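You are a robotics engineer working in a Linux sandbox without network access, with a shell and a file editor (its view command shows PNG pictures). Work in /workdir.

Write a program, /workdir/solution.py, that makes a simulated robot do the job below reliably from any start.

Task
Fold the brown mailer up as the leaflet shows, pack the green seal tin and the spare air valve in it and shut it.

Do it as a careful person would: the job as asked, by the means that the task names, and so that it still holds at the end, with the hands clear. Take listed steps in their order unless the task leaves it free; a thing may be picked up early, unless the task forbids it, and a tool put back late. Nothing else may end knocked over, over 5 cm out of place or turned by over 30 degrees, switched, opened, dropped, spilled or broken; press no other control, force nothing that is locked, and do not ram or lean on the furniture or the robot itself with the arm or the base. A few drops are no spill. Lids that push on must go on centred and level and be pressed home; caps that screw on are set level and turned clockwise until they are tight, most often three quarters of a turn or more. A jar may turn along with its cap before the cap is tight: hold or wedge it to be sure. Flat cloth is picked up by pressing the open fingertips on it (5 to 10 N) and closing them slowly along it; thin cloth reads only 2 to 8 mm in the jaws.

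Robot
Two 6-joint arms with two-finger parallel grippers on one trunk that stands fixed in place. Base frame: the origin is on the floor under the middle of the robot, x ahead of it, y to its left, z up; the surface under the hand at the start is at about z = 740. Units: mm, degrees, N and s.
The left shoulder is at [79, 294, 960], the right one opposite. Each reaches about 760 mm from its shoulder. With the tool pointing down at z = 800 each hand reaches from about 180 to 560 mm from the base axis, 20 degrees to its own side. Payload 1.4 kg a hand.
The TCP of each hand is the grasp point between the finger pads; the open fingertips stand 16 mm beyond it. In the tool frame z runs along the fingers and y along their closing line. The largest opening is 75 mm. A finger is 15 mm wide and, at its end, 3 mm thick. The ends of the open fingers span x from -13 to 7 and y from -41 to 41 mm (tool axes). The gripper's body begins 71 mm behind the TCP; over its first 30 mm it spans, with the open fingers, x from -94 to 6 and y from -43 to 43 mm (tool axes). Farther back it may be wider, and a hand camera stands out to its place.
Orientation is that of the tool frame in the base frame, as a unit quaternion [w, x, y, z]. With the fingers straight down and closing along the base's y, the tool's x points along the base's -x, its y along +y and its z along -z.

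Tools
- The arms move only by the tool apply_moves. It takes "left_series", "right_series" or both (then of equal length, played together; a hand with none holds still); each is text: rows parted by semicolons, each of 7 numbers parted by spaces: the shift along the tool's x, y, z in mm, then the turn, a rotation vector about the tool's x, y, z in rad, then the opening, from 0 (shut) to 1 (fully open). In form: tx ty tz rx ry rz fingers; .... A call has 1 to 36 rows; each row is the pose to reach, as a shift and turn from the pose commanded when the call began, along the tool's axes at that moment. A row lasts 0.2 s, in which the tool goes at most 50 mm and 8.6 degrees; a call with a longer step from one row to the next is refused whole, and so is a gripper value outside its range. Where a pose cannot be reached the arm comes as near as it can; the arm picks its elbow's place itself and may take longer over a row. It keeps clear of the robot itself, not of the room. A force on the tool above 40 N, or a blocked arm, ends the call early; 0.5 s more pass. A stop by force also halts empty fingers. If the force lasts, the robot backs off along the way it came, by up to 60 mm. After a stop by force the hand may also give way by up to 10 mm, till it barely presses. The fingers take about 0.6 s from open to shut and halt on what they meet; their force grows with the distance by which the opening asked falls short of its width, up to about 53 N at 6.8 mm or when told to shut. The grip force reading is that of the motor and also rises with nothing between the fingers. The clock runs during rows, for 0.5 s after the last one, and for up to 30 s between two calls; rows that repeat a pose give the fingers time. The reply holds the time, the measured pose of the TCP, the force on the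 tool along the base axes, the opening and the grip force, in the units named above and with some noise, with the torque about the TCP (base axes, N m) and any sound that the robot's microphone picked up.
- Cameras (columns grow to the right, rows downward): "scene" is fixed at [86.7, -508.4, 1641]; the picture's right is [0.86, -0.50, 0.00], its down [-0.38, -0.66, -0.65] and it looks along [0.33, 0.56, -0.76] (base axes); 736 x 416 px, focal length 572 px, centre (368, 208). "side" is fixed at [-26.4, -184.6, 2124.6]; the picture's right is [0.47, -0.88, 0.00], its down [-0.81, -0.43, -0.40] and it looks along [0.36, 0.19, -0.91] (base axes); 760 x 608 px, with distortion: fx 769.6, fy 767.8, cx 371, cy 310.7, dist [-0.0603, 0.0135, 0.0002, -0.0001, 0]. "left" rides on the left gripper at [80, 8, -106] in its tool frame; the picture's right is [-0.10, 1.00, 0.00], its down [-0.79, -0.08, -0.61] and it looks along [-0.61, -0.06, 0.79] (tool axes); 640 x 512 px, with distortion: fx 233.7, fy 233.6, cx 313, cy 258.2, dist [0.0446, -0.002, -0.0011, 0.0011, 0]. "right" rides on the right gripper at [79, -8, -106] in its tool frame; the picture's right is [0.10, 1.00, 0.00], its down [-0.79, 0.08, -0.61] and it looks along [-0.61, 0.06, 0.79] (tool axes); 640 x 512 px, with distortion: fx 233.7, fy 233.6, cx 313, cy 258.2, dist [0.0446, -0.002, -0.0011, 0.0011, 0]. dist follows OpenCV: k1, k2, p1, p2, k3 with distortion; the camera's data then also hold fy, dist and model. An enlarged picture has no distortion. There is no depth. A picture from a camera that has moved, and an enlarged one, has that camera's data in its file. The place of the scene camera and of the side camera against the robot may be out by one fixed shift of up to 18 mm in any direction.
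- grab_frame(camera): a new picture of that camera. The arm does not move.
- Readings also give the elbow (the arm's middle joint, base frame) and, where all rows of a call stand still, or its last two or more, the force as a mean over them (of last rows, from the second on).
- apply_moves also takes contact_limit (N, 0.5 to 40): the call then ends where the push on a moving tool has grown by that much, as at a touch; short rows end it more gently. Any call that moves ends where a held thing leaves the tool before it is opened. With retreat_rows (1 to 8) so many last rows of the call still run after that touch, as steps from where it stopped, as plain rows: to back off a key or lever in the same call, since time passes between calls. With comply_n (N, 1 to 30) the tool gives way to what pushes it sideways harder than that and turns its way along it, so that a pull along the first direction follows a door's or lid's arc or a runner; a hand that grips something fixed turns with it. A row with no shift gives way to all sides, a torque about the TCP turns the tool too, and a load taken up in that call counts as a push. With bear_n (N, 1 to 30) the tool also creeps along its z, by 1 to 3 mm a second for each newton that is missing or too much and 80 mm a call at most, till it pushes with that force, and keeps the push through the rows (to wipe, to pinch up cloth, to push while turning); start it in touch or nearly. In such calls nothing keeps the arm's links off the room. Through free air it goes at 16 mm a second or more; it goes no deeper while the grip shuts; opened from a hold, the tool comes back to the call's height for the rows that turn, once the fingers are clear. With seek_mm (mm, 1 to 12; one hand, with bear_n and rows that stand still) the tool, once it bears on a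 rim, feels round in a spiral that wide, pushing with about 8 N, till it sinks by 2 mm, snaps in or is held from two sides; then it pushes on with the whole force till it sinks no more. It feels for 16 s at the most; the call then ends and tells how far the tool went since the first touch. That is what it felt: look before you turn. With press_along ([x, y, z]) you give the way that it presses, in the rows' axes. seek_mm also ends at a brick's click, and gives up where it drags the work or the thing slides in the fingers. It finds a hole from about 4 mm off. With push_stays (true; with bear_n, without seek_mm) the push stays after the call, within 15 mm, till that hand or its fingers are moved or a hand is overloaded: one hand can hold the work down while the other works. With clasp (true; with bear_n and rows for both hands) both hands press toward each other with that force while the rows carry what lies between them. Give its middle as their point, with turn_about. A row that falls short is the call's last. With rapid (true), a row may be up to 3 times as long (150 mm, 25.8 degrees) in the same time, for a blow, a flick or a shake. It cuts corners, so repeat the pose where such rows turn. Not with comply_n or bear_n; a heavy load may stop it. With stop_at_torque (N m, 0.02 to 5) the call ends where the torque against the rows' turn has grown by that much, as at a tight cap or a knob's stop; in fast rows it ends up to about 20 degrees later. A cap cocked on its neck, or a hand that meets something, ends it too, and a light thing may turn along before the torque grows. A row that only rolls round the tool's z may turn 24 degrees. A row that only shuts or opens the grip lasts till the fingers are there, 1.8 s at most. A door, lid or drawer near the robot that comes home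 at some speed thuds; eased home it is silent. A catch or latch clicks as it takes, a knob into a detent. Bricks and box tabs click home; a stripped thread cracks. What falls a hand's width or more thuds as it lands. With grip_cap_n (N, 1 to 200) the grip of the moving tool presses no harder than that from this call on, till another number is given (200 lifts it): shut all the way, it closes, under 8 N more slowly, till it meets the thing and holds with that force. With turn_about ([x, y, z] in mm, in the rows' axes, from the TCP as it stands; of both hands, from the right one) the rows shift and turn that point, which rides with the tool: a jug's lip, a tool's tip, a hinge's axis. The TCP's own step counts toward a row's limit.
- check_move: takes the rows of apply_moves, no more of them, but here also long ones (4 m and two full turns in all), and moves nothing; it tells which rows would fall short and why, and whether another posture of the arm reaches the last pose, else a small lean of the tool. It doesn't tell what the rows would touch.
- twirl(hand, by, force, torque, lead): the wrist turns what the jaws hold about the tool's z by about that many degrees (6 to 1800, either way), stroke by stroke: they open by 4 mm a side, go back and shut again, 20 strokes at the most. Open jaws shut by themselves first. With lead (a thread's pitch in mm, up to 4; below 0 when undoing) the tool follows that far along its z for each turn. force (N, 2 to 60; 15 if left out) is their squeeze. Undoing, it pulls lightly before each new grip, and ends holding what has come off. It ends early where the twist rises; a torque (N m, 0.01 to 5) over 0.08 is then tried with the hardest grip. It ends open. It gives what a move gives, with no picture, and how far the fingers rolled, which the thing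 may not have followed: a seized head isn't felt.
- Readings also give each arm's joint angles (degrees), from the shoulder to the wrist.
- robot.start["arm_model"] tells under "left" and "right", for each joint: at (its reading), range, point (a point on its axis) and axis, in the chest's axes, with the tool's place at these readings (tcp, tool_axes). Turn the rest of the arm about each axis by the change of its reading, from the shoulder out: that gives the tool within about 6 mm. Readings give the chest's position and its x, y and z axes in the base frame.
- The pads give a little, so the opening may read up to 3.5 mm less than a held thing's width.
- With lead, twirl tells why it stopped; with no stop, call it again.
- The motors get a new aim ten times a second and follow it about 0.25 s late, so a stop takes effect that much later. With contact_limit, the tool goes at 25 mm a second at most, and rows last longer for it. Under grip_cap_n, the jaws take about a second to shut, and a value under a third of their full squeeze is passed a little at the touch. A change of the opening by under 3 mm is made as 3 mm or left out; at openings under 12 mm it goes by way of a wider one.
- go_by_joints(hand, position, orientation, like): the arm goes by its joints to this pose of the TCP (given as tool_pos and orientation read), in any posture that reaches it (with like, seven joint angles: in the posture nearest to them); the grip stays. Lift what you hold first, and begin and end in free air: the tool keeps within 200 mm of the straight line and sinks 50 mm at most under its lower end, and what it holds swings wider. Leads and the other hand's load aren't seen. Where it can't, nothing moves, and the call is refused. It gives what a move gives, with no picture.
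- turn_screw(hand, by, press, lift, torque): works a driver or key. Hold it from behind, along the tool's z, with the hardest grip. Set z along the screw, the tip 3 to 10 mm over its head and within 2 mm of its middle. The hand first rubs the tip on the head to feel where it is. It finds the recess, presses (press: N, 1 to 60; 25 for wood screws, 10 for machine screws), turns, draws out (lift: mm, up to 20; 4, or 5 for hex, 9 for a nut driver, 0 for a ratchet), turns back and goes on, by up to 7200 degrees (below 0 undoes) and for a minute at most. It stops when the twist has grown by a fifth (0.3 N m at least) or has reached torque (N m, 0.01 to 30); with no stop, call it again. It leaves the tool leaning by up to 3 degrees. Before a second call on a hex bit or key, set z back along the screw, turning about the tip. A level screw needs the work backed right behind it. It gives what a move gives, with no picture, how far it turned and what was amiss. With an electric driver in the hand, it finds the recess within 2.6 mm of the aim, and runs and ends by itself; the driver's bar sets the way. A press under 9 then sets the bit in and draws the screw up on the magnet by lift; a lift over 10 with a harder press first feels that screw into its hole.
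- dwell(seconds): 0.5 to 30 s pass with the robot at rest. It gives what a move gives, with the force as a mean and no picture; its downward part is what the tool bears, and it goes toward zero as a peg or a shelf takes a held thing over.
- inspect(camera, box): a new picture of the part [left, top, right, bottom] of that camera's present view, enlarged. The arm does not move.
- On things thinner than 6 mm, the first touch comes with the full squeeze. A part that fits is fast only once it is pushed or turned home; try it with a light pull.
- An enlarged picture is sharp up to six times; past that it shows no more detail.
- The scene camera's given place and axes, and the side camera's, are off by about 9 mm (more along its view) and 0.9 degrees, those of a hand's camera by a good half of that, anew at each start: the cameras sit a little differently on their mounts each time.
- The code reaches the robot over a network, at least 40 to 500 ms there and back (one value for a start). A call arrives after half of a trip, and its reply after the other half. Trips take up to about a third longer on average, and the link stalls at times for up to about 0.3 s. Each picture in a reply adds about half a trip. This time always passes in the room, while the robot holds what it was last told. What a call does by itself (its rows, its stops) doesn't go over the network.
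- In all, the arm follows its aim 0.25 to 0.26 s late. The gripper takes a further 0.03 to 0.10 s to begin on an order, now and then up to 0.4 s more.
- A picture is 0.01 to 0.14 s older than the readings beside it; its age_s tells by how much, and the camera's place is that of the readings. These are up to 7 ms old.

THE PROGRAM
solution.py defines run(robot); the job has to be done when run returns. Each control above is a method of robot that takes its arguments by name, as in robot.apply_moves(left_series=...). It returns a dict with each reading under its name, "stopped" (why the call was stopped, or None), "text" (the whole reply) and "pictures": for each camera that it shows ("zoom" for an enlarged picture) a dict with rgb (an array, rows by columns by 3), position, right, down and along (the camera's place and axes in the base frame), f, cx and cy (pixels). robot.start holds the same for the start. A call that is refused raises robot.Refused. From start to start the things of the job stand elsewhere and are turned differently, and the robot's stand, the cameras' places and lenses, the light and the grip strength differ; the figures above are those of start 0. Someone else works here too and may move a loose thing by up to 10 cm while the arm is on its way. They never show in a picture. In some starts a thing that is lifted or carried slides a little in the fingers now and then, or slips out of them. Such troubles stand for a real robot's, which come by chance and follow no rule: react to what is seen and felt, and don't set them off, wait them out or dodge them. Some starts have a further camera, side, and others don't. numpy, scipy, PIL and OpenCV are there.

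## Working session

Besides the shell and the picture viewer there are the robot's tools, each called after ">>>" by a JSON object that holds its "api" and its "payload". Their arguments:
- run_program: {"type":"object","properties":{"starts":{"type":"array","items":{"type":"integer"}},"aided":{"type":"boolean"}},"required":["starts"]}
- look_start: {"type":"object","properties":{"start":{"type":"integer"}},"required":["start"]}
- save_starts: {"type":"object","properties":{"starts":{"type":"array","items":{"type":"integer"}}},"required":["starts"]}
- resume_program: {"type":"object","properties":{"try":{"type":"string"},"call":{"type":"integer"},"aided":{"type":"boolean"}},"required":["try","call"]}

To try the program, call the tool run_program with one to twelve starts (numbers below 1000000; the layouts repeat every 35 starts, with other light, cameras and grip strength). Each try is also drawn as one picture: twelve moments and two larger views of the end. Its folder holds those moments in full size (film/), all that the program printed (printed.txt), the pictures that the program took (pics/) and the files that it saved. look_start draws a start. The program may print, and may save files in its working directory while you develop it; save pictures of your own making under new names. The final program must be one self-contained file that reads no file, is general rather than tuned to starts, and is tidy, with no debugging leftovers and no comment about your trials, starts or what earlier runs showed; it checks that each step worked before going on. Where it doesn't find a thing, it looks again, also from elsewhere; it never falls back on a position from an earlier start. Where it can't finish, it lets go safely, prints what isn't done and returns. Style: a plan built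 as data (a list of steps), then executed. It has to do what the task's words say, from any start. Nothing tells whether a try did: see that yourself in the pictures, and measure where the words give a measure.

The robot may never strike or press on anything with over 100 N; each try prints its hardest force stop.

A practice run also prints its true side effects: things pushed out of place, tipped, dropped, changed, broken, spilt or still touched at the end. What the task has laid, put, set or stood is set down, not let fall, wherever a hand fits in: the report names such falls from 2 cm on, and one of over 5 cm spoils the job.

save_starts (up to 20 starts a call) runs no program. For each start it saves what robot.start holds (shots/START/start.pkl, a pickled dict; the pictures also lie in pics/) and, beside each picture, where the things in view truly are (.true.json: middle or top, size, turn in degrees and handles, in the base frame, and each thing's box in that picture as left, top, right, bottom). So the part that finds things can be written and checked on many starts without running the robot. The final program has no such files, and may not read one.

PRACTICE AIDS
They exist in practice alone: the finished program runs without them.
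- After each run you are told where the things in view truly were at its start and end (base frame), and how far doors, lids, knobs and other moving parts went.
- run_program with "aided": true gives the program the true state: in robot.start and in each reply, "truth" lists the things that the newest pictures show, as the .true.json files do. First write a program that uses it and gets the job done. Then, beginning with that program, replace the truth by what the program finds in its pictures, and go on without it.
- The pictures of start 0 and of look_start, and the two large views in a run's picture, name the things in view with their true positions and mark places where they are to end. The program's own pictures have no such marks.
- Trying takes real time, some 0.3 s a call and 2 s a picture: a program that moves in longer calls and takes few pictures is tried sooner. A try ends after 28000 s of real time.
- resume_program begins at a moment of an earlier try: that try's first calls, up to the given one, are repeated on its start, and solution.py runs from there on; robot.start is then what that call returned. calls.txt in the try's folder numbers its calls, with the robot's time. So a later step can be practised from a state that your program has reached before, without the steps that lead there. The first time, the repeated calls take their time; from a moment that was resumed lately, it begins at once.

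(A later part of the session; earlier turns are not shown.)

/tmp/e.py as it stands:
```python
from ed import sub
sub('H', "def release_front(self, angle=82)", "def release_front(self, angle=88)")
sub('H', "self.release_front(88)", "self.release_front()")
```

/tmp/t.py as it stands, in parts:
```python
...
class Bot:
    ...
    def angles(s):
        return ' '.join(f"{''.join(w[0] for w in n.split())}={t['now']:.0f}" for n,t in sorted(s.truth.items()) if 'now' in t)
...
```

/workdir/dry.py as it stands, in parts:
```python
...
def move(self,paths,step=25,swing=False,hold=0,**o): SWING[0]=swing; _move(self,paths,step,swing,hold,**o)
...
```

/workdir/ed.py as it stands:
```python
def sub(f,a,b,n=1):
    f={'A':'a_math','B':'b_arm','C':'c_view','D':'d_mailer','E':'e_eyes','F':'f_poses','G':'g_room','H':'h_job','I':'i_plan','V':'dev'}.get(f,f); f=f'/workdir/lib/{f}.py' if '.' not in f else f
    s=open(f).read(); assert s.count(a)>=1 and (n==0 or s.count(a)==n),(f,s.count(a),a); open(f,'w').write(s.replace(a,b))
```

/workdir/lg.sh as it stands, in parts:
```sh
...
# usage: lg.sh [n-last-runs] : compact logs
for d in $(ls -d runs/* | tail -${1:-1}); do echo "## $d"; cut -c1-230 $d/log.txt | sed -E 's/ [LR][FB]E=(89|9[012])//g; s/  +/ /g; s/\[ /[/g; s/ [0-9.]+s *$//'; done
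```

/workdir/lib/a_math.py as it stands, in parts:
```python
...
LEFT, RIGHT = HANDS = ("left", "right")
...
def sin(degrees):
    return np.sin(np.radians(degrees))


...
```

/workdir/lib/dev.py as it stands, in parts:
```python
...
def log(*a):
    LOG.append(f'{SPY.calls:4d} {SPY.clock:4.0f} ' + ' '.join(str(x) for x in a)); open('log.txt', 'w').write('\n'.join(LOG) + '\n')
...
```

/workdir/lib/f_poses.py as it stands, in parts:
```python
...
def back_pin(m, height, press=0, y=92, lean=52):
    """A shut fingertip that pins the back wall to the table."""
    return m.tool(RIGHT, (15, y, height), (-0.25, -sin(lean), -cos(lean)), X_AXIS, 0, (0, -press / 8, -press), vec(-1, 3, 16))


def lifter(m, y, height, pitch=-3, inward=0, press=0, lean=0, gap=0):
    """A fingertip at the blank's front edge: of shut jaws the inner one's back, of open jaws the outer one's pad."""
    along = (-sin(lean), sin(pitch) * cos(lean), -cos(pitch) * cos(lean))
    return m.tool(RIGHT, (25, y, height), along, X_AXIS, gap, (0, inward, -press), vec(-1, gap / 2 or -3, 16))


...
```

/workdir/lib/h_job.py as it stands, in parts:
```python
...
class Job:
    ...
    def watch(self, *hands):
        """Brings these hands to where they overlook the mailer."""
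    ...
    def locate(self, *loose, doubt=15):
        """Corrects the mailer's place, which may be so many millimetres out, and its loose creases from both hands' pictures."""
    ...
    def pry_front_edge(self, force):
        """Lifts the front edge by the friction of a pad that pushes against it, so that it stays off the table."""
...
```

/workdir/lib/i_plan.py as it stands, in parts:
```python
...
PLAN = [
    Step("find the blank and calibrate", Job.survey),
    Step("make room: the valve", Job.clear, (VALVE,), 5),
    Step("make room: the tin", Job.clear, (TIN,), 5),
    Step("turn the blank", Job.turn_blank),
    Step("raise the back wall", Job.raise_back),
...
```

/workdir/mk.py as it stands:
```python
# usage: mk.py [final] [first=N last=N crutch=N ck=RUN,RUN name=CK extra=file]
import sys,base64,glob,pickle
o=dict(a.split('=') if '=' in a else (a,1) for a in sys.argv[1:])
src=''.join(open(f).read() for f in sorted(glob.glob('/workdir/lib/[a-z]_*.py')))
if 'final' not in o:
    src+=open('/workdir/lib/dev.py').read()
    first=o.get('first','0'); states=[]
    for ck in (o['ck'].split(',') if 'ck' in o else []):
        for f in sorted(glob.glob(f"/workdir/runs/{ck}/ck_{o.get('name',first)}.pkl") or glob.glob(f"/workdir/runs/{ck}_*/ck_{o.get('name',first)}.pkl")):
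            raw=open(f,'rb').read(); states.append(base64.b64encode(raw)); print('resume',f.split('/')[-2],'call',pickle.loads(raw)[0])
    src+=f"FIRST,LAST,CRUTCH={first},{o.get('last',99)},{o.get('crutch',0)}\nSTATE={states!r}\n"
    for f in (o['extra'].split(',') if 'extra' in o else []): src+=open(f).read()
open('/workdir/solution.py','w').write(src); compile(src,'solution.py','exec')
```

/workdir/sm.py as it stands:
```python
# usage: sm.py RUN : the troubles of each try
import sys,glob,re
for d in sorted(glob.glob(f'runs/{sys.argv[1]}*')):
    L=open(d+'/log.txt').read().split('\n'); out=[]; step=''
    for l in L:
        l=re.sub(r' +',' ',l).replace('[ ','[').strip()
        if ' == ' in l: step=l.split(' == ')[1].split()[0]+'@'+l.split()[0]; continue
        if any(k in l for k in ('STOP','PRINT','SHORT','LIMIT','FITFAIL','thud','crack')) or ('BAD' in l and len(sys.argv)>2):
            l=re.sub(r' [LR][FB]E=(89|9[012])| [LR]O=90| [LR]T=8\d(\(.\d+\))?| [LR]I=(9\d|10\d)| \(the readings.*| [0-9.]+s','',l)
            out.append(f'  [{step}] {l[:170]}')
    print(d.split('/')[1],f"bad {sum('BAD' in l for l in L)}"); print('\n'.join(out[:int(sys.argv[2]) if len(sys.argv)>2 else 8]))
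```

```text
truly, at the end (base frame, mm): brown mailer middle [385.0, -125.0, 742.0], turned -177.0 degrees; green seal tin middle [379.0, 304.0, 748.0], turned -14.0 degrees; brown mailer inside top [385.0, -129.0, 743.0], turned -177.0 degrees; spare air valve middle [407.0, -519.0, 749.0], turned 3.0 degrees; brown mailer back wall middle [390.0, -207.0, 741.0], turned to 0.0 degrees (shut 90.0, open 0.0); brown mailer lid middle [394.0, -288.0, 742.0], turned to 0.0 degrees (shut 90.0, open 0.0); brown mailer right back ear middle [277.0, -212.0, 742.0], turned to 0.1 degrees (shut 90.0, open 0.0); brown mailer right lid wing middle [290.0, -294.0, 742.0], turned to -0.0 degrees (shut 90.0, open 0.0); brown mailer left back ear middle [502.0, -199.0, 742.0], turned to 0.7 degrees (shut 90.0, open 0.0); brown mailer right outer wall middle [261.0, -133.0, 742.0], turned to 0.3 degrees (shut 90.0, open 0.0); brown mailer tuck flap middle [399.0, -364.0, 742.0], turned to 0.5 degrees (shut 90.0, open 0.0); brown mailer left lid wing middle [499.0, -281.0, 742.0], turned to 1.0 degrees (shut 90.0, open 0.0); brown mailer front wall middle [380.0, -44.0, 742.0], turned to 0.6 degrees (shut 90.0, open 0.0); brown mailer right wall top middle [227.0, -135.0, 742.0], turned to -0.5 degrees (shut 90.0, open 0.0); brown mailer right front ear middle [268.0, -52.0, 742.0], turned to 1.1 degrees (shut 90.0, open 0.0); brown mailer left outer wall middle [509.0, -118.0, 742.0], turned to 0.0 degrees (shut 90.0, open 0.0)
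truly, parts that move: brown mailer left inner wall turns from 90 (shut) to 0 (open) degrees: -0 at the start, -0 to -0 on the way, -0 at the end; brown mailer left back ear turns from 90 (shut) to 0 (open) degrees: 0 at the start, 0 to 0.9 on the way, 0.7 at the end; brown mailer left wall top turns from 90 (shut) to 0 (open) degrees: -0 at the start, -0 to -0 on the way, 0 at the end; brown mailer left outer wall turns from 90 (shut) to 0 (open) degrees: -0 at the start, -0 to 0.7 on the way, 0 at the end; brown mailer left lid wing turns from 90 (shut) to 0 (open) degrees: 0 at the start, 0 to 1.4 on the way, 1 at the end; brown mailer left front ear turns from 90 (shut) to 0 (open) degrees: -0 at the start, -0 to 1.3 on the way, 1.2 at the end; brown mailer back wall turns from 90 (shut) to 0 (open) degrees: -0 at the start, -0.8 to -0 on the way, 0 at the end; brown mailer lid turns from 90 (shut) to 0 (open) degrees: -0 at the start, -0 to 0.2 on the way, 0 at the end
raise the back wall: the blank's front edge does not come up
raise the back wall: the blank's front edge does not come up
raise the back wall: the blank's front edge does not come up
NOT DONE 4 raise the back wall

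start 20: the program ran to its end; ended at 913 s after 555 calls; force stops 0; side effects: none; picture: runs/130_start20/film.png
truly, at the start (base frame, mm): brown mailer middle [322.0, 16.0, 741.0], turned 44.0 degrees; green seal tin middle [316.0, 313.0, 748.0], turned -160.0 degrees; brown mailer inside top [320.0, 19.0, 743.0], turned 44.0 degrees; spare air valve middle [352.0, -162.0, 749.0], turned 10.0 degrees; brown mailer right lid wing middle [283.0, 205.0, 741.0], turned to 0.0 degrees (shut 90.0, open 0.0); brown mailer right back ear middle [346.0, 152.0, 741.0], turned to 0.0 degrees (shut 90.0, open 0.0); brown mailer lid middle [209.0, 132.0, 741.0], turned to -0.0 degrees (shut 90.0, open 0.0); brown mailer right wall top middle [435.0, 126.0, 741.0], turned to -0.0 degrees (shut 90.0, open 0.0); brown mailer right outer wall middle [411.0, 103.0, 741.0], turned to -0.0 degrees (shut 90.0, open 0.0); brown mailer right inner wall middle [459.0, 149.0, 741.0], turned to -0.0 degrees (shut 90.0, open 0.0); brown mailer back wall middle [265.0, 75.0, 741.0], turned to -0.0 degrees (shut 90.0, open 0.0); brown mailer tuck flap middle [155.0, 187.0, 741.0], turned to -0.0 degrees (shut 90.0, open 0.0); leaflet middle [536.0, 449.0, 873.0], turned -81.0 degrees; brown mailer right front ear middle [459.0, 37.0, 741.0], turned to -0.0 degrees (shut 90.0, open 0.0); brown mailer left lid wing middle [134.0, 59.0, 741.0], turned to 0.0 degrees (shut 90.0, open 0.0); brown mailer left back ear middle [186.0, -5.0, 741.0], turned to 0.0 degrees (shut 90.0, open 0.0)
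truly, at the end (base frame, mm): brown mailer middle [427.0, -38.0, 741.0], turned -115.0 degrees; green seal tin middle [438.0, -17.0, 751.0], turned -142.0 degrees; brown mailer inside top [431.0, -40.0, 743.0], turned -115.0 degrees; spare air valve middle [417.0, -68.0, 752.0], turned -25.0 degrees; brown mailer right wall top middle [389.0, -120.0, 803.0], turned to 84.5 degrees (shut 90.0, open 0.0); brown mailer right outer wall middle [388.0, -123.0, 772.0], turned to 89.6 degrees (shut 90.0, open 0.0); brown mailer right front ear middle [363.0, -108.0, 771.0], turned to 89.4 degrees (shut 90.0, open 0.0); brown mailer right inner wall middle [391.0, -117.0, 773.0], turned to 94.8 degrees (shut 90.0, open 0.0); brown mailer right lid wing middle [395.0, -111.0, 778.0], turned to 95.0 degrees (shut 90.0, open 0.0); brown mailer right back ear middle [415.0, -132.0, 770.0], turned to 89.5 degrees (shut 90.0, open 0.0); brown mailer left front ear middle [438.0, 56.0, 771.0], turned to 89.5 degrees (shut 90.0, open 0.0); brown mailer left wall top middle [464.0, 44.0, 803.0], turned to 80.7 degrees (shut 90.0, open 0.0); brown mailer left outer wall middle [466.0, 47.0, 772.0], turned to 89.6 degrees (shut 90.0, open 0.0); brown mailer left inner wall middle [463.0, 40.0, 774.0], turned to 98.6 degrees (shut 90.0, open 0.0); brown mailer left lid wing middle [462.0, 35.0, 778.0], turned to 93.6 degrees (shut 90.0, open 0.0); brown mailer front wall middle [380.0, -16.0, 772.0], turned to 89.2 degrees (shut 90.0, open 0.0)
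truly, parts that move: brown mailer right lid wing turns from 90 (shut) to 0 (open) degrees: 0 at the start, 0 to 162 on the way, 95 at the end; brown mailer right back ear turns from 90 (shut) to 0 (open) degrees: 0 at the start, -0.1 to 152 on the way, 89.5 at the end; brown mailer lid turns from 90 (shut) to 0 (open) degrees: -0 at the start, -1 to 91.5 on the way, 91.5 at the end; brown mailer right wall top turns from 90 (shut) to 0 (open) degrees: -0 at the start, -0.2 to 98 on the way, 84.5 at the end; brown mailer right outer wall turns from 90 (shut) to 0 (open) degrees: -0 at the start, -0.7 to 90.4 on the way, 89.6 at the end; brown mailer right inner wall turns from 90 (shut) to 0 (open) degrees: -0 at the start, -0.1 to 110.9 on the way, 94.8 at the end; brown mailer back wall turns from 90 (shut) to 0 (open) degrees: -0 at the start, -0 to 135.5 on the way, 91.2 at the end; brown mailer tuck flap turns from 90 (shut) to 0 (open) degrees: -0 at the start, -0.4 to 126.6 on the way, 88.1 at the end
DONE 912s
```

```bash
cd /workdir && python3 sm.py 130
```

```text
130_start10 bad 0
  [1@45] 63 120 STOP pick:1293 stopped in row 3 (right hand): the held thing left the tool; the commanded pose is now the measured one
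  [1@45] 64 124 PRINT make room: the valve: the valve is not in the jaws
  [1@45] 84 151 LIMIT pull_nearer:1265 right joint 3 [2.8 84.9 13. 30.9 0.4 -0.9]
  [1@45] 85 153 LIMIT pull_nearer:1266 right joint 3 [2.8 84.9 13. 30.9 0.4 -0.9]
  [1@45] 86 155 LIMIT pull_nearer:1266 right joint 3 [2.8 84.9 13. 30.9 0.4 -0.9]
  [1@45] 87 156 LIMIT pull_nearer:1266 right joint 3 [2.8 84.9 13. 30.9 0.4 -0.9]
  [1@45] 88 158 LIMIT pull_nearer:1266 right joint 3 [2.8 84.9 13. 30.9 0.4 -0.9]
  [1@45] 89 159 LIMIT pull_nearer:1267 right joint 3 [2.8 89.2 13. 26.6 0.4 -0.9]
130_start11 bad 16
  [9@302] 318 551 STOP roll_side:1632 stopped in row 3 (right hand): the held thing left the tool; the commanded pose is now the measured one
  [14@409] 432 731 SHORT put_in:1365 left hand out of reach, approached as far as the arm can: row 5 (row 5: the arm would meet the robot's body; short by 9.0 mm and 4.0 degrees)
  [14@409] 435 736 SHORT put_in:1369 left hand out of reach, approached as far as the arm can: row 8 (row 8: the arm would meet the robot's body; short by 9.0 mm and 0.0 degrees)
  [14@409] 436 736 SHORT put_in:1370 left hand out of reach, approached as far as the arm can: row 1 (row 1: the arm would meet the robot's body; short by 33.0 mm and 4.0 degrees)
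  [14@409] 440 740 SHORT set_down:1305 left hand out of reach, approached as far as the arm can: row 1 (row 1: the arm would meet the robot's body; short by 5.0 mm and 0.0 degrees)
  [14@409] 442 743 SHORT put_in:1372 left hand out of reach, approached as far as the arm can: row 1 (row 1: the arm would meet the robot's body; short by 19.0 mm and 0.0 degrees)
  [14@409] 446 748 PRINT pack the tin: the tin is not in the box
  [14@409] 479 794 SHORT put_in:1365 left hand out of reach, approached as far as the arm can: row 11 (row 11: the arm would meet the robot's body; short by 7.0 mm and 8.0 degrees)
130_start12 bad 7
  [19@506] 515 961 PRINT DONE
130_start13 bad 18
  [19@554] 563 962 PRINT DONE
130_start14 bad 38
  [19@508] 517 847 PRINT DONE
130_start16 bad 6
  [19@510] 519 767 PRINT DONE
130_start17 bad 8
  [12@289] 290 531 STOP click_side:1642 stopped in row 3 (left hand): the held thing left the tool; the commanded pose is now the measured one
  [16@399] 422 761 PRINT fold the left wing: the wing springs back too far
  [16@399] 449 816 PRINT fold the left wing: the wing springs back too far
  [19@534] 543 970 PRINT DONE
130_start18 bad 0
  [2@70] 87 146 STOP clear:1340 stopped in row 9 (left hand): the held thing left the tool; the commanded pose is now the measured one
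  [2@70] 87 146 PRINT make room: the tin: the tin is not in the jaws
  [4@172] 226 383 PRINT raise the back wall: the blank's front edge does not come up
  [4@172] 287 505 PRINT raise the back wall: the blank's front edge does not come up
  [4@172] 348 627 PRINT raise the back wall: the blank's front edge does not come up
  [4@172] 354 636 PRINT NOT DONE 4 raise the back wall
130_start19 bad 0
  [4@173] 227 315 PRINT raise the back wall: the blank's front edge does not come up
  [4@173] 288 418 PRINT raise the back wall: the blank's front edge does not come up
  [4@173] 349 521 PRINT raise the back wall: the blank's front edge does not come up
  [4@173] 355 529 PRINT NOT DONE 4 raise the back wall
130_start2 bad 16
  [10@270] 271 478 STOP click_side:1642 stopped in row 3 (right hand): the held thing left the tool; the commanded pose is now the measured one
  [12@311] 325 562 PRINT lock the left side: the side wall's tab has not clicked
  [12@311] 331 572 PRINT NOT DONE 12 lock the left side
130_start20 bad 12
  [9@307] 320 551 STOP roll_side:1632 stopped in row 3 (right hand): the held thing left the tool; the commanded pose is now the measured one
  [12@358] 359 605 STOP click_side:1642 stopped in row 3 (left hand): the held thing left the tool; the commanded pose is now the measured one
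  [19@546] 555 912 PRINT DONE
130_start8 bad 3
  [4@192] 213 292 STOP raise_back:1477 stopped in row 2 (left hand): the force on the tool passed its limit at 44 N
  [4@192] 213 292 PRINT raise the back wall: stopped in row 2 (left hand): the force on the tool passed its limit at 44 N
  [4@192] 231 317 SHORT scoop_front_edge:1513 left hand out of reach, approached as far as the arm can: row 1 (row 1: the arm would meet the robot's body; short by 6.0 mm and 4.0 d
  [4@192] 232 318 SHORT scoop_front_edge:1514 left hand out of reach, approached as far as the arm can: row 2 (row 2: the arm would meet the robot's body; short by 11.0 mm and 0.0 
  [4@192] 235 320 SHORT raise_back:1476 left hand out of reach, approached as far as the arm can: row 1 (row 1: the arm would meet the robot's body; short by 13.0 mm and 3.0 degree
  [4@192] 235 320 LIMIT raise_back:1477 left joint 3 [-60.2 80.5 12.7 72.2 15.3 -95.7]
  [4@192] 236 322 SHORT raise_back:1477 left hand out of reach, approached as far as the arm can: row 7 (row 7: the arm would meet the robot's body; short by 9.0 mm and 4.0 degrees
  [4@192] 237 325 LIMIT raise_back:1479 left joint 3 [-60.1 80.9 12.7 73.9 15.1 -95.6]
```

```bash
cd /workdir && for s in 8 18 19; do echo "## $s"; cut -c1-200 runs/130_start$s/log.txt | sed -E 's/  +/ /g' | grep -A22 "== 3" | tail -n +1 | grep -v "^--" | head -45; grep " miss" runs/130_start$s/log.txt | sed -E 's/  +/ /g' | cut -c1-400; done
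```

```text
## 8
 90 131 == 3 turn the blank
 94 131 loc find_blank:1058 [367 -88 -74] err [0 0 0] mis 0.01 
 109 151 loc find_blank:1058 [ 306 -116 -106] err [-1 2 0] mis 0.01 
 124 172 loc find_blank:1058 [ 278 -114 -116] err [0 3 1] mis 0.01 
 138 190 loc find_blank:1058 [ 359 -118 -112] err [0 0 0] mis 0.00 
 150 206 loc find_blank:1058 [ 338 -98 -143] err [0 1 0] mis 0.01 
 161 222 loc find_blank:1058 [ 334 -95 -162] err [0 1 0] mis 0.01 
 177 242 loc find_blank:1058 [ 381 -34 -162] err [1 0 0] mis 0.01 
 192 258 loc find_blank:1058 [ 369 -39 -171] err [ 1 -1 0] mis 0.00 
 192 258 == 4 raise the back wall
 194 258 loc raise_back:1459 [ 369 -39 -171] err [ 1 -1 0] back=-0(-0) mis 0.00 
 199 268 loc raise_back:1464 [ 369 -39 -171] err [ 1 -1 0] back=-0(-1) mis 0.01 
 206 280 loc raise_back:1464 [ 369 -39 -171] err [1 0 0] back=8(-0) mis 0.01 
 211 289 loc scoop_front_edge:1516 [ 369 -39 -171] err [1 0 0] front=4 back=33(+2) mis 0.01 
 213 292 STOP raise_back:1477 stopped in row 2 (left hand): the force on the tool passed its limit at 44 N (the readings are from after the 
 213 292 PRINT raise the back wall: stopped in row 2 (left hand): the force on the tool passed its limit at 44 N (the readings are from after the stop); the commanded pose is now the measured one
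 224 305 loc raise_back:1459 [ 332 -130 -144] err [2 3 0] front=17 back=10(+4) mis 0.06 
 229 314 loc raise_back:1464 [ 332 -130 -144] err [ 1 -1 0] front=17 back=11(+5) mis 0.04 
 231 317 SHORT scoop_front_edge:1513 left hand out of reach, approached as far as the arm can: row 1 (row 1: the arm would meet the robot's body; short by 6.0 mm and 4.0 degrees)
 232 318 SHORT scoop_front_edge:1514 left hand out of reach, approached as far as the arm can: row 2 (row 2: the arm would meet the robot's body; short by 11.0 mm and 0.0 degrees)
 234 318 loc scoop_front_edge:1516 [ 332 -129 -144] err [ 3 -6 0] front=17 back=11(+35) mis 0.15 BAD
 235 320 SHORT raise_back:1476 left hand out of reach, approached as far as the arm can: row 1 (row 1: the arm would meet the robot's body; short by 13.0 mm and 3.0 degrees)
 235 320 LIMIT raise_back:1477 left joint 3 [-60.2 80.5 12.7 72.2 15.3 -95.7]
 45 71 miss [1.1 1.4 0.3 0.5 0.8 2.3 1.8 1.2 1.2 1.4 0.3 0.9 0.8 1.5 1.1 0.9 1.3 2.2] room 189.0 [435. 118. 740.] -9.0 [[375, -44, 189], [385, -272, -91], [363, 2, -75], [369, 36, -79], [438, -33, -113]] blank [358.7 -96.9 -76. ] [367. -88. -74.] {'tin': [array([227.9, 227.3])], 'valve': [array([ 279.6, -332. ])]} [[563.0, 325.0, 873.0], -99.0]
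## 18
 98 163 == 3 turn the blank
 103 164 loc find_blank:1058 [ 490 -124 119] err [0 0 0] mis 0.00 
 119 188 loc find_blank:1058 [ 432 -122 120] err [0 0 0] mis 0.00 
 130 208 loc find_blank:1058 [ 402 -121 150] err [0 0 1] mis 0.00 
 141 228 loc find_blank:1058 [ 377 -118 175] err [0 0 0] mis 0.00 
 156 250 loc find_blank:1058 [415 -39 176] err [0 0 0] mis 0.00 
 172 272 loc find_blank:1058 [ 406 -45 -172] err [0 0 1] mis 0.00 
 172 272 == 4 raise the back wall
 174 272 loc raise_back:1459 [ 405 -45 -171] err [ 1 -1 0] back=-0(-0) mis 0.00 
 179 283 loc raise_back:1464 [ 405 -45 -171] err [ 0 -1 0] back=-0(-1) mis 0.01 
 186 298 loc raise_back:1464 [ 405 -45 -171] err [ 1 -1 0] back=-0(-1) mis 0.01 
 193 312 loc raise_back:1464 [ 405 -45 -171] err [1 0 0] back=-0(-1) mis 0.01 
 200 326 loc raise_back:1464 [ 405 -45 -171] err [ 1 -1 0] back=0(-1) mis 0.01 
 207 340 loc raise_back:1464 [ 405 -45 -171] err [ 1 -1 0] back=-0(-1) mis 0.01 
 214 355 loc raise_back:1464 [ 405 -45 -171] err [1 0 0] back=-0(-1) mis 0.01 
 221 369 loc raise_back:1464 [ 405 -45 -171] err [1 0 0] back=-0(-1) mis 0.01 
 226 383 PRINT raise the back wall: the blank's front edge does not come up
 235 397 loc raise_back:1459 [ 405 -91 -171] err [1 0 0] back=-0(-0) mis 0.00 
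 240 406 loc raise_back:1464 [ 405 -90 -171] err [ 0 -2 0] back=-0(-1) mis 0.01 
 247 420 loc raise_back:1464 [ 405 -90 -171] err [ 0 -1 0] back=-0(-0) mis 0.01 
 254 434 loc raise_back:1464 [ 405 -90 -171] err [ 1 -1 0] back=-0(-0) mis 0.01 
 261 449 loc raise_back:1464 [ 405 -90 -171] err [ 1 -1 0] back=-0(-0) mis 0.01 
 268 463 loc raise_back:1464 [ 405 -90 -171] err [ 1 -1 0] back=-0(-0) mis 0.01 
 45 84 miss [1.2 0.8 0.8 0.6 2.3 2. 1.2 0.7 1.1 0.7 0.7 0.9 1.2 1.5 1.1 1.4 2.5] room 195.0 [543. 94. 740.] 0.0 [[410, -45, 183], [414, -236, -89], [415, -5, -90], [408, -2, -86], [437, -19, -110]] blank [ 491.5 -127.1 118.5] [ 490. -124. 119.] {'tin': [array([315.1, 150.9])], 'valve': [array([ 454.5, -465.2])]} [[638.0, 310.0, 873.0], -91.0]
## 19
 95 130 == 3 turn the blank
 99 130 loc find_blank:1058 [ 422 -174 -24] err [0 0 0] mis 0.00 
 113 149 loc find_blank:1058 [ 367 -149 -73] err [0 2 0] mis 0.00 
 127 168 loc find_blank:1058 [ 380 -116 -132] err [2 1 0] mis 0.01 
 141 185 loc find_blank:1058 [ 387 -102 -159] err [1 2 0] mis 0.01 
 157 204 loc find_blank:1058 [ 399 -35 -159] err [5 1 0] mis 0.01 
 173 222 loc find_blank:1058 [ 393 -39 -176] err [4 1 0] mis 0.00 
 173 222 == 4 raise the back wall
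 175 222 loc raise_back:1459 [ 392 -40 -175] err [5 2 0] back=-0(+0) mis 0.00 
 180 230 loc raise_back:1464 [ 393 -39 -176] err [2 1 0] back=-0(-1) mis 0.01 
 187 242 loc raise_back:1464 [ 393 -38 -176] err [3 1 0] back=-0(-1) mis 0.01 
 194 254 loc raise_back:1464 [ 393 -38 -176] err [3 1 0] back=-0(-1) mis 0.01 
 201 267 loc raise_back:1464 [ 393 -38 -176] err [3 1 0] back=-0(-1) mis 0.01 
 208 279 loc raise_back:1464 [ 393 -38 -176] err [3 2 0] back=-0(-1) mis 0.01 
 215 291 loc raise_back:1464 [ 393 -38 -176] err [3 2 0] back=-0(-1) mis 0.01 
 222 303 loc raise_back:1464 [ 393 -38 -176] err [3 2 0] back=-0(-1) mis 0.01 
 227 315 PRINT raise the back wall: the blank's front edge does not come up
 236 326 loc raise_back:1459 [ 386 -82 -177] err [2 3 0] back=-0(+0) mis 0.00 
 241 333 loc raise_back:1464 [ 386 -80 -177] err [1 0 0] back=-0(-1) mis 0.01 
 248 346 loc raise_back:1464 [ 386 -80 -177] err [2 1 0] back=-0(-0) mis 0.01 
 255 358 loc raise_back:1464 [ 386 -80 -177] err [1 1 0] back=-0(-0) mis 0.01 
 262 370 loc raise_back:1464 [ 386 -80 -177] err [1 1 0] back=-0(-0) mis 0.01 
 269 382 loc raise_back:1464 [ 386 -80 -177] err [1 1 0] back=-0(-1) mis 0.01 
 45 69 miss [1.4 1.5 1. 1. 1.8 1.1 1.4 1.5 1. 1.7 1.1 1.9 0.5 0.9 1.8 0.9 1.2 2.4] room 219.0 [540. 88. 740.] 6.000000000000014 [[409, -50, 183], [414, -239, -89], [415, -5, -90], [389, -6, -85], [437, -19, -110]] blank [ 418.2 -188.5 -25.9] [ 422. -174. -24.] {'tin': [array([268.8, 243.8])], 'valve': [array([ 309.7, -391.8])]} [[602.0, 335.0, 873.0], -82.0]
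```

```bash
cd /workdir && cat lib/g_room.py lib/e_eyes.py && cat lib/d_mailer.py
```

```text
# ---------------------------------------------------------------- where to work

STAND_FRONT, STAND_TOP = 150, 930
HAND_BALLS = vec((80, 0, -122, 20), (-75, 40, -65, 25), (-75, -40, -65, 25), (-15, 40, -65, 22), (-15, -40, -65, 22), (0, 0, 5, 12))
WALLS_UP = {"front": 90, "back": 60}
BOXED = {"front": 90, "back": 90, **{f"{hand} {part}": 90 for hand in HANDS for part in ("front ear", "back ear", "outer", "top", "inner")}}


def blank_poses(m):
    return {LEFT: [lifter(m, -130, 5, 45), lifter_on_arc(m, 20, 150, 65, lean=10), lifter_on_arc(m, 12, 182, 18, gap=70), lifter_on_arc(m, 36, pitch=37, gap=70), lifter(m, -180, 150, 10), lifter_on_arc(m, 45, 105, 55, lean=15), lifter_on_arc(m, 133, 66, 12, lean=15)],
            RIGHT: [back_pin(m, 3), back_pin(m, 130, y=150, lean=25), front_grip(m, RIGHT, 80, up=100, tipped=80), front_grip(m, RIGHT, 147)]}


def holding_poses(m, hand):
    return [front_grip(m, hand, 91), front_grip(m, hand, 78), ear_grip(m, hand, 10, 17) if hand == LEFT else side_grip(m, hand, 36)]


def side_poses(m, hand):
    return [leaning(m, hand, (170, 92, 22), 48, 10, -90), leaning(m, hand, (150, 48, 30), 48, 38, 5),
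            ear_pusher(m, hand, -1, 0, 12, 0, 37, 36), ear_pusher(m, hand, -1, 140, 0, 0, 37, 36), ear_pusher(m, hand, 1, 145, 21, 9, 31, 28),
            straddle(m, hand, 250, 70, 52), straddle(m, hand, 240, 14, 52), side_raiser(m, hand, 88, 48, 40), side_grip(m, hand, 100, 30, y=-56)]


def wing_poses(m, hand):
    return [wing_pusher(m, hand, 0, 90, 28), wing_pusher(m, hand, 0), wing_pusher(m, hand, 160), lid_grip(m, hand, 0, -8, 55, 35),
            lid_grip(m, hand, 0, 50, 100, 45), packer(m, hand, 30, -30, 92), packer(m, hand, 30, -7, 11), over_box(m, hand, -20, -18, 125, 0)]


# Name -> (the place wished for, the least distance from the table's edge, the mailer's shape, the hands' farthest poses).
STATIONS = {
    "blank": ((410, -45, 183), 85, {}, blank_poses),
    LEFT: ((415, -130, -89), 80, WALLS_UP, lambda m: {LEFT: side_poses(m, LEFT), RIGHT: holding_poses(m, RIGHT)}),
    RIGHT: ((415, -5, -90), 80, WALLS_UP, lambda m: {RIGHT: side_poses(m, RIGHT) + [ear_grip(m, RIGHT, 9, 90, 44, back=60)], LEFT: holding_poses(m, LEFT)}),
    "wings": ((415, -5, -89), 80, BOXED, lambda m: {hand: wing_poses(m, hand) for hand in HANDS}),
    "flap": ((435, -35, -108), 80, BOXED,
             lambda m: {RIGHT: [lid_grip(m, RIGHT, 80, 24, 30, 30), roof_grip(m, RIGHT, 0, 46, 44, above=25)]}),
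}


class Room:
    """What the arms have to mind: the table's edge, the leaflet, the robot's stand and their own limits."""

    def __init__(self, arms, edge, corner, facing):
        self.arms, self.edge, self.corner = arms, edge, corner
        self.leaflet_axes = about(UP, facing) @ about((0, 1, 0), LEAFLET_LEAN)

    def leaflet_gap(self, points):
        depth, along, up = ((points - self.corner) @ self.leaflet_axes).T
        return np.linalg.norm([np.minimum(depth, 0), np.minimum(along, 0), np.maximum(up - LEAFLET_HEIGHT, 0)], axis=0) - np.maximum(
            np.minimum(depth, along), 0)

    def clearance(self, hand, pose):
        """Millimetres that the hand and wrist have to spare at this pose; a degree in a joint counts for 2.5."""
        arm = self.arms[hand]
        q = arm.solve(pose.p, pose.R)
        (_, _, forearm, wrist), _ = arm.chain(q)
        housing = wrist - 60 * (level(q[0]) * cos(q[1:4].sum()) - UP * sin(q[1:4].sum()))
        balls = np.r_[pose.p + HAND_BALLS[:, :3] @ pose.R.T, [wrist, housing, forearm]]
        radii = np.r_[HAND_BALLS[:, 3], 30, 35, 42]
        stand = np.maximum(balls[:, 0] - STAND_FRONT, balls[:, 2] - STAND_TOP) + 10
        joints = 2.5 * min((q - JOINT_LOW).min(), (JOINT_HIGH - q).min())
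        stretch = 2 * (UPPER_ARM + FOREARM) * (1 - cos((q[2] - ELBOW_BEND) / 2))
        return min(joints, stretch, (np.minimum(self.leaflet_gap(balls), stand) - radii).min())

    def spare(self, name, place):
        """The clearances of the mailer and the hands when it stands here for the work of this station."""
        _, inset, angles, poses = STATIONS[name]
        m = Mailer(place, angles)
        hands = [self.clearance(hand, pose) for hand, each in poses(m).items() for pose in each]
        return vec(*hands, self.leaflet_gap(m.outline()[0]).min() + 10, 40 + 2 * (place[0] - self.edge - inset))

    def station(self, name):
        """The place nearest to the wished one that leaves enough to spare."""
        wish = vec(*STATIONS[name][0])

        def shortfalls(place):
            return np.r_[np.maximum(40 - self.spare(name, place), 0), (place - wish) * (0.15, 0.08, 0.5)]

        starts = [wish + (x, y, yaw) for x in (0, -45) for y in (0, -110, 45) for yaw in (0, 6)]
        start = min(starts, key=lambda place: np.linalg.norm(shortfalls(place)))
        return least_squares(shortfalls, start, x_scale=(20, 20, 4), max_nfev=12).x


# ---------------------------------------------------------------- the hands' cameras

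class Eyes:
    """Takes pictures with the hands' cameras and calibrates the arms on the flat blank."""

    def __init__(self, body):
        self.body = body
        self.nominal = {}
        self.sightings = []

    def grab(self, camera):
        return View(self.body.robot.grab_frame(camera=camera)["pictures"][camera])

    def look(self, hand):
        """A picture whose camera stands where the calibration puts it, with the motor angles."""
        view, arm = self.grab(hand), self.body.arms[hand]
        place, axes = view.place
        if hand not in self.nominal:
            p, R = self.body.reading(hand)
            self.nominal[hand] = R.T @ (place - p), R.T @ axes
        R = axes @ self.nominal[hand][1].T
        view.q = arm.solve(place - R @ self.nominal[hand][0], R)
        view.place, view.doubt = self.camera(hand, view.q), 1 + np.linalg.norm(arm.push) / 15
        return view

    def camera(self, hand, q, calibration=None):
        arm = self.body.arms[hand]
        p, R = arm.true_pose(q, calibration)
        offset, axes = displaced(self.nominal[hand], arm.mount)
        return p + R @ offset, R @ axes

    def find_mount(self, hand, view):
        mount = fit_mount(view, self.nominal[hand], self.body.gap(hand))
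        if mount is not None:
            self.body.arms[hand].mount = mount
            view.place = self.camera(hand, view.q)
        return mount is not None

    def sight_blank(self, hand, view, blank):
        """Adds one picture of the flat blank to the calibration, and corrects the blank's place."""
        evidence, = view.from_above(BOARD, 1.0 * view.card - view.table)
        apparent, share = match_blank(evidence, blank.place[2] + np.arange(-14, 15, 2))
        fit = fit_camera(view, apparent) if share > 0.2 else None
        if fit is not None:
            (p, R), information = fit
            spread = np.linalg.inv(information) + np.diag(vec(0.5, 0.5, 0.5, 0.15, 0.15, 0.15) ** 2)
            weight = np.linalg.cholesky(np.linalg.inv(spread)).T
            self.sightings.append((hand, view.q, apparent.local(p), apparent.axes.T @ R, weight))
            self.calibrate(blank)

    def misses(self, x):
        """For each sighting, how far these calibrations and this place of the blank miss it, in its own spreads."""
        count, rows = len(CALIBRATION_SPREAD), []
        blank = Mailer(x[2 * count:])
        for hand, q, place, axes, weight in self.sightings:
            p, R = self.camera(hand, q, x[count * HANDS.index(hand):][:count])
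            rows.append(weight @ np.r_[p - blank.point(place), np.degrees(rotvec(R @ (blank.axes @ axes).T))])
        return np.array(rows)

    def calibrate(self, blank):
        left, right = (self.body.arms[hand] for hand in HANDS)
        x = np.r_[left.calibration, right.calibration, blank.place]
        spread = 3 * np.r_[CALIBRATION_SPREAD, CALIBRATION_SPREAD, 50, 50, 20]
        x, _ = refine(lambda y: self.misses(y).ravel() / 3, x, np.r_[0 * x[:-3], blank.place], spread, 1.0)
        left.calibration, right.calibration, blank.place = np.split(x, [len(CALIBRATION_SPREAD), len(x) - 3])
        self.miss = np.sqrt((self.misses(x) ** 2).mean(1))


# ---------------------------------------------------------------- the mailer
# Its frame: origin on the table under the middle of the base, x to its right, y toward the lid.

BOARD, LID_SHUT = 3.0, 86
BACK_CREASE, FRONT_CREASE, LID_CREASE = vec(0, 51.5, 1.5), vec(0, -51.5, 1.5), vec(0, 51.5, 62.5)
BLANK_MIDDLE, BLANK_RADIUS = vec(0, 35, 0), 240.0
CAMERA_SPREAD = vec(0.8, 0.8, 0.8, 0.25, 0.25, 0.25)


def blank_panels():
    """Name -> (parent, point on the crease, axis of folding up, outline in the flat blank)."""
    def both(half):
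        return half + [(-x, y) for x, y in half[::-1]]

    panels = {
        "base": (None, (0, 51.5), (-1, 0), both([(93.3, -51.5), (93.3, 51.5)])),
        "front": ("base", (0, -51.5), (-1, 0), both([(4, -103), (9, -107), (10.7, -112.8), (91, -112.8), (91, -51.5)])),
        "back": ("base", (0, 51.5), (1, 0), both([(91, 51.5), (91, 113.4)])),
        "lid": ("back", (0, 112.5), (1, 0), both([(83, 112.5), (83, 213.6)])),
        "flap": ("lid", (0, 212), (1, 0), both([(77.8, 212), (77.8, 249), (75.3, 258.6), (67.8, 265.8), (58, 268.4)])),
    }
    ear = [(90, 55.2), (134.5, 55.2), (138, 58.7), (138, 95.2), (113.6, 109.3), (90, 110.8)]
    wing = [(82, 116.5), (91.5, 117.6), (101, 120.7), (110, 127.4), (121, 139.3), (134.6, 158.8), (134.6, 188.5), (82, 207.3)]
    for hand, s in SIDE.items():
        for name, parent, hinge, outline in (
                ("front ear", "front", 90, [(x, -y) for x, y in ear]),
                ("back ear", "back", 90, ear),
                ("wing", "lid", 82, wing),
                ("outer", "base", 93.3, [(93.3, -53.2), (155, -53.2), (155, 53.2), (93.3, 53.2)]),
                ("top", hand + " outer", 154.4, [(154.4, -48.8), (161.1, -48.8), (161.1, 48.8), (154.4, 48.8)]),
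                ("inner", hand + " top", 161.1, [(161.1, -48.6), (221, -46.1), (221, 46.1), (161.1, 48.6)])):
            panels[f"{hand} {name}"] = parent, (s * hinge, 0), (0, -s), [(s * x, y) for x, y in outline]
    return panels


def panel_rim(outline, step=5.0):
    """Rows of point and tangent round both faces of a panel."""
    corners = np.c_[vec(*outline), np.zeros(len(outline))]
    rows = [np.r_[a + f * (b - a), unit(b - a)] for a, b in zip(corners, np.roll(corners, -1, 0))
            for f in np.linspace(0, 1, max(1, int(np.linalg.norm(b - a) / step)), endpoint=False)]
    return np.array([rows + vec(0, 0, z, 0, 0, 0) for z in (-BOARD / 2, BOARD / 2)])


PANELS = blank_panels()
RIMS = {name: panel_rim(panel[3]) for name, panel in PANELS.items()}


class Mailer:
    """Where the mailer lies and how far each crease is folded. While tipped, it lies on its back wall."""

    def __init__(self, place, angles=None, tipped=False):
        self.place, self.tipped = vec(*place), tipped
        self.angles = {**dict.fromkeys(PANELS, 0.0), **(angles or {})}

    def changed(self, values, names=()):
        return Mailer(values[:3], {**self.angles, **dict(zip(names, values[3:]))}, self.tipped)

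    @property
    def axes(self):
        return about(UP, self.place[2])

    def point(self, local):
        return vec(*self.place[:2], TABLE) + self.axes @ local

    def local(self, point):
        return (point - self.point((0, 0, 0))) @ self.axes

    def tool(self, hand, point, along, camera, gap=None, push=(0, 0, 0), of=TIP):
        """A tool pose from the fingertip's place, the fingers' direction and the camera's side; mirrored for the left."""
        mirror = vec(SIDE[hand], 1, 1)
        axes = self.axes @ frame(mirror * along, mirror * camera)
        return Pose(self.point(mirror * point), axes, gap, of, self.axes @ (mirror * push))

    def rims(self):
        """For each panel, the points and tangents round its faces in the base frame."""
        frames, rims = {None: (self.axes, self.point((0, 0, BOARD / 2)))}, []
        angles = {**self.angles, "base": self.angles["back"] * self.tipped}
        for name, (parent, hinge, axis, _) in PANELS.items():
            (R, p), hinge, fold = frames[parent], vec(*hinge, 0), about((*axis, 0), angles[name])
            R, p = frames[name] = R @ fold, p + R @ (hinge - fold @ hinge)
            rims.append(np.concatenate([p + RIMS[name][..., :3] @ R.T, RIMS[name][..., 3:] @ R.T], -1))
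        return rims

    def outline(self):
        rows = np.concatenate([rim.reshape(-1, 6) for rim in self.rims()])
        return rows[:, :3], rows[:, 3:]

    def silhouette(self, shape, project):
        mask, rims = np.zeros(shape, np.uint8), self.rims()
        pixels = np.int32(np.round(8 * project(np.concatenate([rim.reshape(-1, 6)[:, :3] for rim in rims]))))
        for faces in np.split(pixels, np.cumsum([2 * rim.shape[1] for rim in rims])[:-1]):
            cv2.fillConvexPoly(mask, cv2.convexHull(faces), 1, shift=3)
        return mask

    def agreement(self, views):
        return sum(float((view.evidence * self.silhouette(view.card.shape, view.project)).sum()) for view in views)


def match_blank(evidence, yaws):
    """The flat blank that best explains a map of the table, and which share of it is seen."""
    half, best = int((BLANK_RADIUS + 90) / CELL), (-np.inf, None)
    padded = np.pad(np.float32(evidence), half)
    for yaw in yaws:
        inside = Mailer((0, 0, yaw)).silhouette((2 * half + 1,) * 2, lambda points: points[:, :2] / CELL + half)
        template = np.float32(2.0 * inside - cv2.dilate(inside, np.ones((21, 21))))
        _, score, _, (column, row) = cv2.minMaxLoc(cv2.matchTemplate(padded, template, cv2.TM_CCORR))
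        if score / inside.sum() > best[0]:
            best = score / inside.sum(), Mailer((MAP_X[column], MAP_Y[row], wrap(yaw)))
    return best[1], best[0]


def find_edges(view, mailer, place, reach):
    """Which outline points lie on the silhouette, with their outward normals and where the picture has them."""
    uv, normals = view.normals(*mailer.outline(), place)
    mask = mailer.silhouette(view.card.shape, lambda points: view.project(points, place))
    index, uv, normals = np.tile(np.arange(len(uv)), 2), np.r_[uv, uv], np.r_[normals, -normals]
    free = (sample(mask, uv + 1.8 * normals) < 0.1) & (sample(mask, uv + 5 * normals) < 0.1)
    index, uv, normals = index[free], uv[free], normals[free]
    offsets = np.arange(-reach - 3, reach + 3.1, 0.5)
    spots = uv[:, None] + normals[:, None] * offsets[:, None]
    warmth, tint, light = (sample(image, spots) for image in (view.warmth, view.tint, view.light))
    background = (tint[:, 12:] < -0.06) | ((tint[:, 12:] < 0.05) & (light[:, 12:] > 110))
    contrast = (warmth[:, 5:-7] - warmth[:, 7:-5]) * (tint[:, 2:-10] > 0.07) * background
    shift, found = peaks(contrast * np.exp(-(offsets[6:-6] / reach) ** 2 / 2), offsets[6:-6], 4)
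    return index[found], normals[found], (uv + normals * shift[:, None])[found]


def fit_camera(view, mailer):
    """The camera's true place against the mailer, with its information; None where the edges don't fit."""
    change, points = np.zeros(6), mailer.outline()[0]
    for reach in (22, 13, 7, 4, 3):
        index, normals, seen = find_edges(view, mailer, displaced(view.place, change), reach)
        if len(index) < 60:
            return None

        def residuals(x):
            return ((view.project(points[index], displaced(view.place, x)) - seen) * normals).sum(1)

        change, information = refine(residuals, change, 0, vec(30, 30, 30, 10, 10, 10), reach / 6)
    return (displaced(view.place, change), information) if np.median(abs(residuals(change))) < 0.5 else None


def search_mailer(views, guess, loose):
    """A rough fit of a mailer that may lie far from the guess."""
    random, spread = np.random.default_rng(0), np.r_[60, 60, 20, np.full(len(loose), 30)]
    best = [np.r_[guess.place, [guess.angles[name] for name in loose]]]
    for scale in (1, 0.6, 0.35, 0.2):
        trials = [x + scale * spread * random.normal(size=len(x)) for x in best for _ in range(300 // len(best))]
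        best = sorted(best + trials, key=lambda x: -guess.changed(x, loose).agreement(views))[:6]
    return guess.changed(best[0], loose)


def fit_mailer(views, guess, loose, doubt):
    """The mailer as the pictures show it, and its misfit. The loose creases may be far from the guess, the others a little."""
    names = [*loose, *(name for name, angle in guess.angles.items() if angle and name not in loose)]
    x = np.r_[guess.place, [guess.angles[name] for name in names]]
    spread = np.r_[doubt, doubt, doubt / 2, np.full(len(loose), 30), np.full(len(names) - len(loose), 4)]
    start, most = x.copy(), [LID_SHUT if name == "lid" else np.inf for name in ("x", "y", "yaw", *names)]
    for scale in (0.5, 0.25, 0.1):
        for i in range(3 + len(loose)):
            trials = [np.minimum(x + step * scale * spread[i] * np.eye(len(x))[i], most) for step in (0, -1, 1, -2, 2, -3, 3, -4, 4)]
            x = max(trials, key=lambda y: guess.changed(y, names).agreement(views) - 15 * np.sum(((y - start) / spread) ** 2))
    count = len(x)
    start, x = (np.r_[y, np.zeros(6 * len(views))] for y in (start, x))
    spread = np.concatenate([spread] + [view.doubt * CAMERA_SPREAD for view in views])
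    for reach in (10, 6, 4, 3):
        def places(y):
            return [displaced(view.place, change) for view, change in zip(views, y[count:].reshape(-1, 6))]

        edges = [find_edges(view, guess.changed(x, names), place, reach) for view, place in zip(views, places(x))]

        def residuals(y):
            points = guess.changed(y, names).outline()[0]
            return np.concatenate([((view.project(points[index], place) - seen) * normals).sum(1) / 3
                                   for view, place, (index, normals, seen) in zip(views, places(y), edges)])

        if sum(len(index) for index, _, _ in edges) < 50:
            break
        x, _ = refine(residuals, x, start, spread, reach / 6, 2)
    fitted = guess.changed(x, names)
    misfit = outline_misfit(views, places(x), fitted)
    fitted.angles = {name: (fitted if name in (*loose, "back") else guess).angles[name] for name in PANELS}
    return fitted, misfit


def outline_misfit(views, places, mailer):
    """Along the mailer's outline, the share of spots with table just inside it or card just outside."""
    wrong, right = 5, 0
    for view, place in zip(views, places):
        mask = mailer.silhouette(view.card.shape, lambda points: view.project(points, place))
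        inside, outside = (cv2.distanceTransform(each, cv2.DIST_L2, 3) for each in (mask, 1 - mask))
        inside, outside = (inside > 3) & (inside < 8), (outside > 2) & (outside < 7)
        wrong += view.table[inside].sum() + view.card[outside].sum()
        right += view.card[inside].sum() + view.table[outside].sum()
    return wrong / (right + wrong)
```

```bash
cd /workdir && for d in runs/120_* runs/130_*; do echo -n "$d: "; grep -E "raise_back:|scoop_front" $d/log.txt | grep " loc " | sed -E 's/.*back=(-?[0-9]+).*/\1/' | tr '\n' ' '; echo; done; cat x/t.py; cat x/e.py; sed -n 172,190p runs/130_start18/calls.txt | cut -c1-250
```

```text
runs/120_start10: -0 -0 0 0 12 35 65 65 65 65 65 65 
runs/120_start11: -0 -0 8 34 73 
runs/120_start12: -0 -0 8 34 65 65 65 65 65 65 
runs/120_start13: -0 0 9 34 70 
runs/120_start14: -0 -0 0 8 35 72 
runs/120_start15: -0 -0 9 34 75 
runs/120_start16: -0 -0 8 35 72 
runs/120_start2: -0 -0 8 34 71 
runs/120_start7: -0 -0 8 34 72 
runs/120_start8: -0 -0 0 8 34 69 
runs/130_start10: 
runs/130_start11: -0 -0 8 35 71 
runs/130_start12: -0 0 8 34 70 
runs/130_start13: -0 -0 9 35 71 
runs/130_start14: -0 0 8 34 72 
runs/130_start16: -0 -0 8 35 72 
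runs/130_start17: -0 -0 9 34 72 
runs/130_start18: -0 -0 -0 -0 0 -0 -0 -0 -0 -0 -0 -0 -0 -0 -0 -0 0 0 -0 -0 0 0 -0 -0 
runs/130_start19: -0 -0 -0 -0 -0 -0 -0 -0 -0 -0 -0 -0 -0 -0 -0 -0 -0 -0 -0 -0 -0 -0 -0 -0 
runs/130_start2: -0 -0 8 35 70 
runs/130_start20: -0 0 0 0 7 34 69 
runs/130_start8: -0 -0 8 33 10 11 11 8 8 8 8 
# generic tracer: set T=(functions), TH=(hands), TNM=(angle names), SPLIT, CAM
T=(); TH=HANDS; TNM=(); SPLIT=True; CAM='scene'
def tr(tag):
    b, m = JOB.body, JOB.mailer
    SPY.grab_frame(camera=CAM)
    F = lambda h: (vec(*b.reply[h + '_wrist_force']) @ m.axes).round().astype(int)
    if 'gauge' not in JOB.__dict__: JOB.gauge = m.place - SPY.place(m.tipped); JOB.gauge[2] = wrap(JOB.gauge[2])
    P = Mailer(SPY.place(m.tipped)); P.place += JOB.__dict__.get('gauge', 0)
    log(tag, *[f"{h[0]}{P.local(b.pose(h).tip).round().astype(int)} lag{(b.lag(h) @ m.axes).round().astype(int)} F{F(h)} g{b.gap(h):.0f}" for h in TH],
        *[f"{abbr(n)}={SPY.truth[n]['now']:.0f}" + ('' if SPY.fresh(n) else '?') for n in TNM if n in SPY.truth], 'd', m.local(P.point((0, 0, 0)))[:2].round().astype(int), f"{wrap(P.place[2] - m.place[2]):.0f}", f"t{SPY.truth['brown mailer']['tilt']}" if not m.tipped and SPY.truth['brown mailer']['tilt'] > 1 else '')
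def move_split(self, paths, *a, **k):
    c = caller()
    if not (c and c.split(':')[0] in T and inspect.currentframe().f_back.f_code.co_name != 'settle'): return _move(self, paths, *a, **k)
    paths = {h: p if isinstance(p, list) else [p] for h, p in paths.items()}; n = max(map(len, paths.values()))
    if not SPLIT or n == 1:
        _move(self, paths, *a, **k); return tr(c[-4:])
    for i in range(n):
        _move(self, {h: p[min(i, len(p) - 1)] for h, p in paths.items()}, *a, **(k if i == n - 1 else {**k, 'hold': 0})); tr(f'{c[-4:]}.{i}')
Body.move = move_split
def move_s(self,paths,*a,**k):
    _move(self,paths,*a,**k); c=caller()
    if c and c.split(':')[0] in ('square_walls','release_front','pinch_ears','release_side') and inspect.currentframe().f_back.f_code.co_name!='settle':
        SPY.grab_frame(camera='side' if 'side' in SPY.start['pictures'] else 'scene'); b,m=JOB.body,JOB.mailer; h=list(paths)[0]
        log(c,h[0],m.local(b.pose(h).tip),'Fz',round(b.force(h)[2]),f"f{SPY.truth['front']['now']:.1f}{'' if SPY.fresh('front') else '?'} b{SPY.truth['back']['now']:.1f}{'' if SPY.fresh('back') else '?'}", SPY.truth['right front ear']['now'])
Body.move=move_s
172 274.2 s grab_frame
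173 274.8 s grab_frame
174 275.3 s grab_frame
175 279.3 s apply_moves
176 281.7 s apply_moves
177 283.4 s apply_moves
178 283.7 s grab_frame
179 284.1 s grab_frame
180 286.1 s apply_moves
181 287.9 s apply_moves
182 290.5 s apply_moves
183 295.2 s apply_moves
184 297.8 s apply_moves
185 298.1 s grab_frame
186 298.6 s grab_frame
187 300.2 s apply_moves
188 302.0 s apply_moves
189 304.6 s apply_moves
190 309.2 s apply_moves
```

```bash
cd /workdir && cat > x/e.py <<'E'
T=('pry_front_edge',); TH=(LEFT,); TNM=('front','back'); CAM='left'; SPLIT=True
def raise_back(self):
    m, body = self.mailer, self.body
    m.tipped = True
    self.watch(*HANDS)
    self.locate("back")
    self.move({LEFT: lifter(m, -119, 60 + 165 * sin(m.angles["back"])), RIGHT: back_pin(m, 50)}, step=40, swing=True)
    self.move({RIGHT: [back_pin(m, 14), back_pin(m, 3, 4)]}, step=6)
    self.move({RIGHT: back_pin(m, 3, 19)}, step=3)
    self.locate("back", doubt=2)
    log('cal', body.arms[LEFT].calibration, 'trim', body.arms[LEFT].trim, 'gauge', JOB.gauge)
    self.pry_front_edge(12)
    self.locate("back", doubt=2)
PLAN[4].action=raise_back
E
python3 mk.py first=4 last=5 ck=130_start18,130_start19,130_start20,130_start16 extra=x/t.py,x/e.py
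```

```text
resume 130_start18 call 172
resume 130_start19 call 173
resume 130_start20 call 172
resume 130_start16 call 135
```

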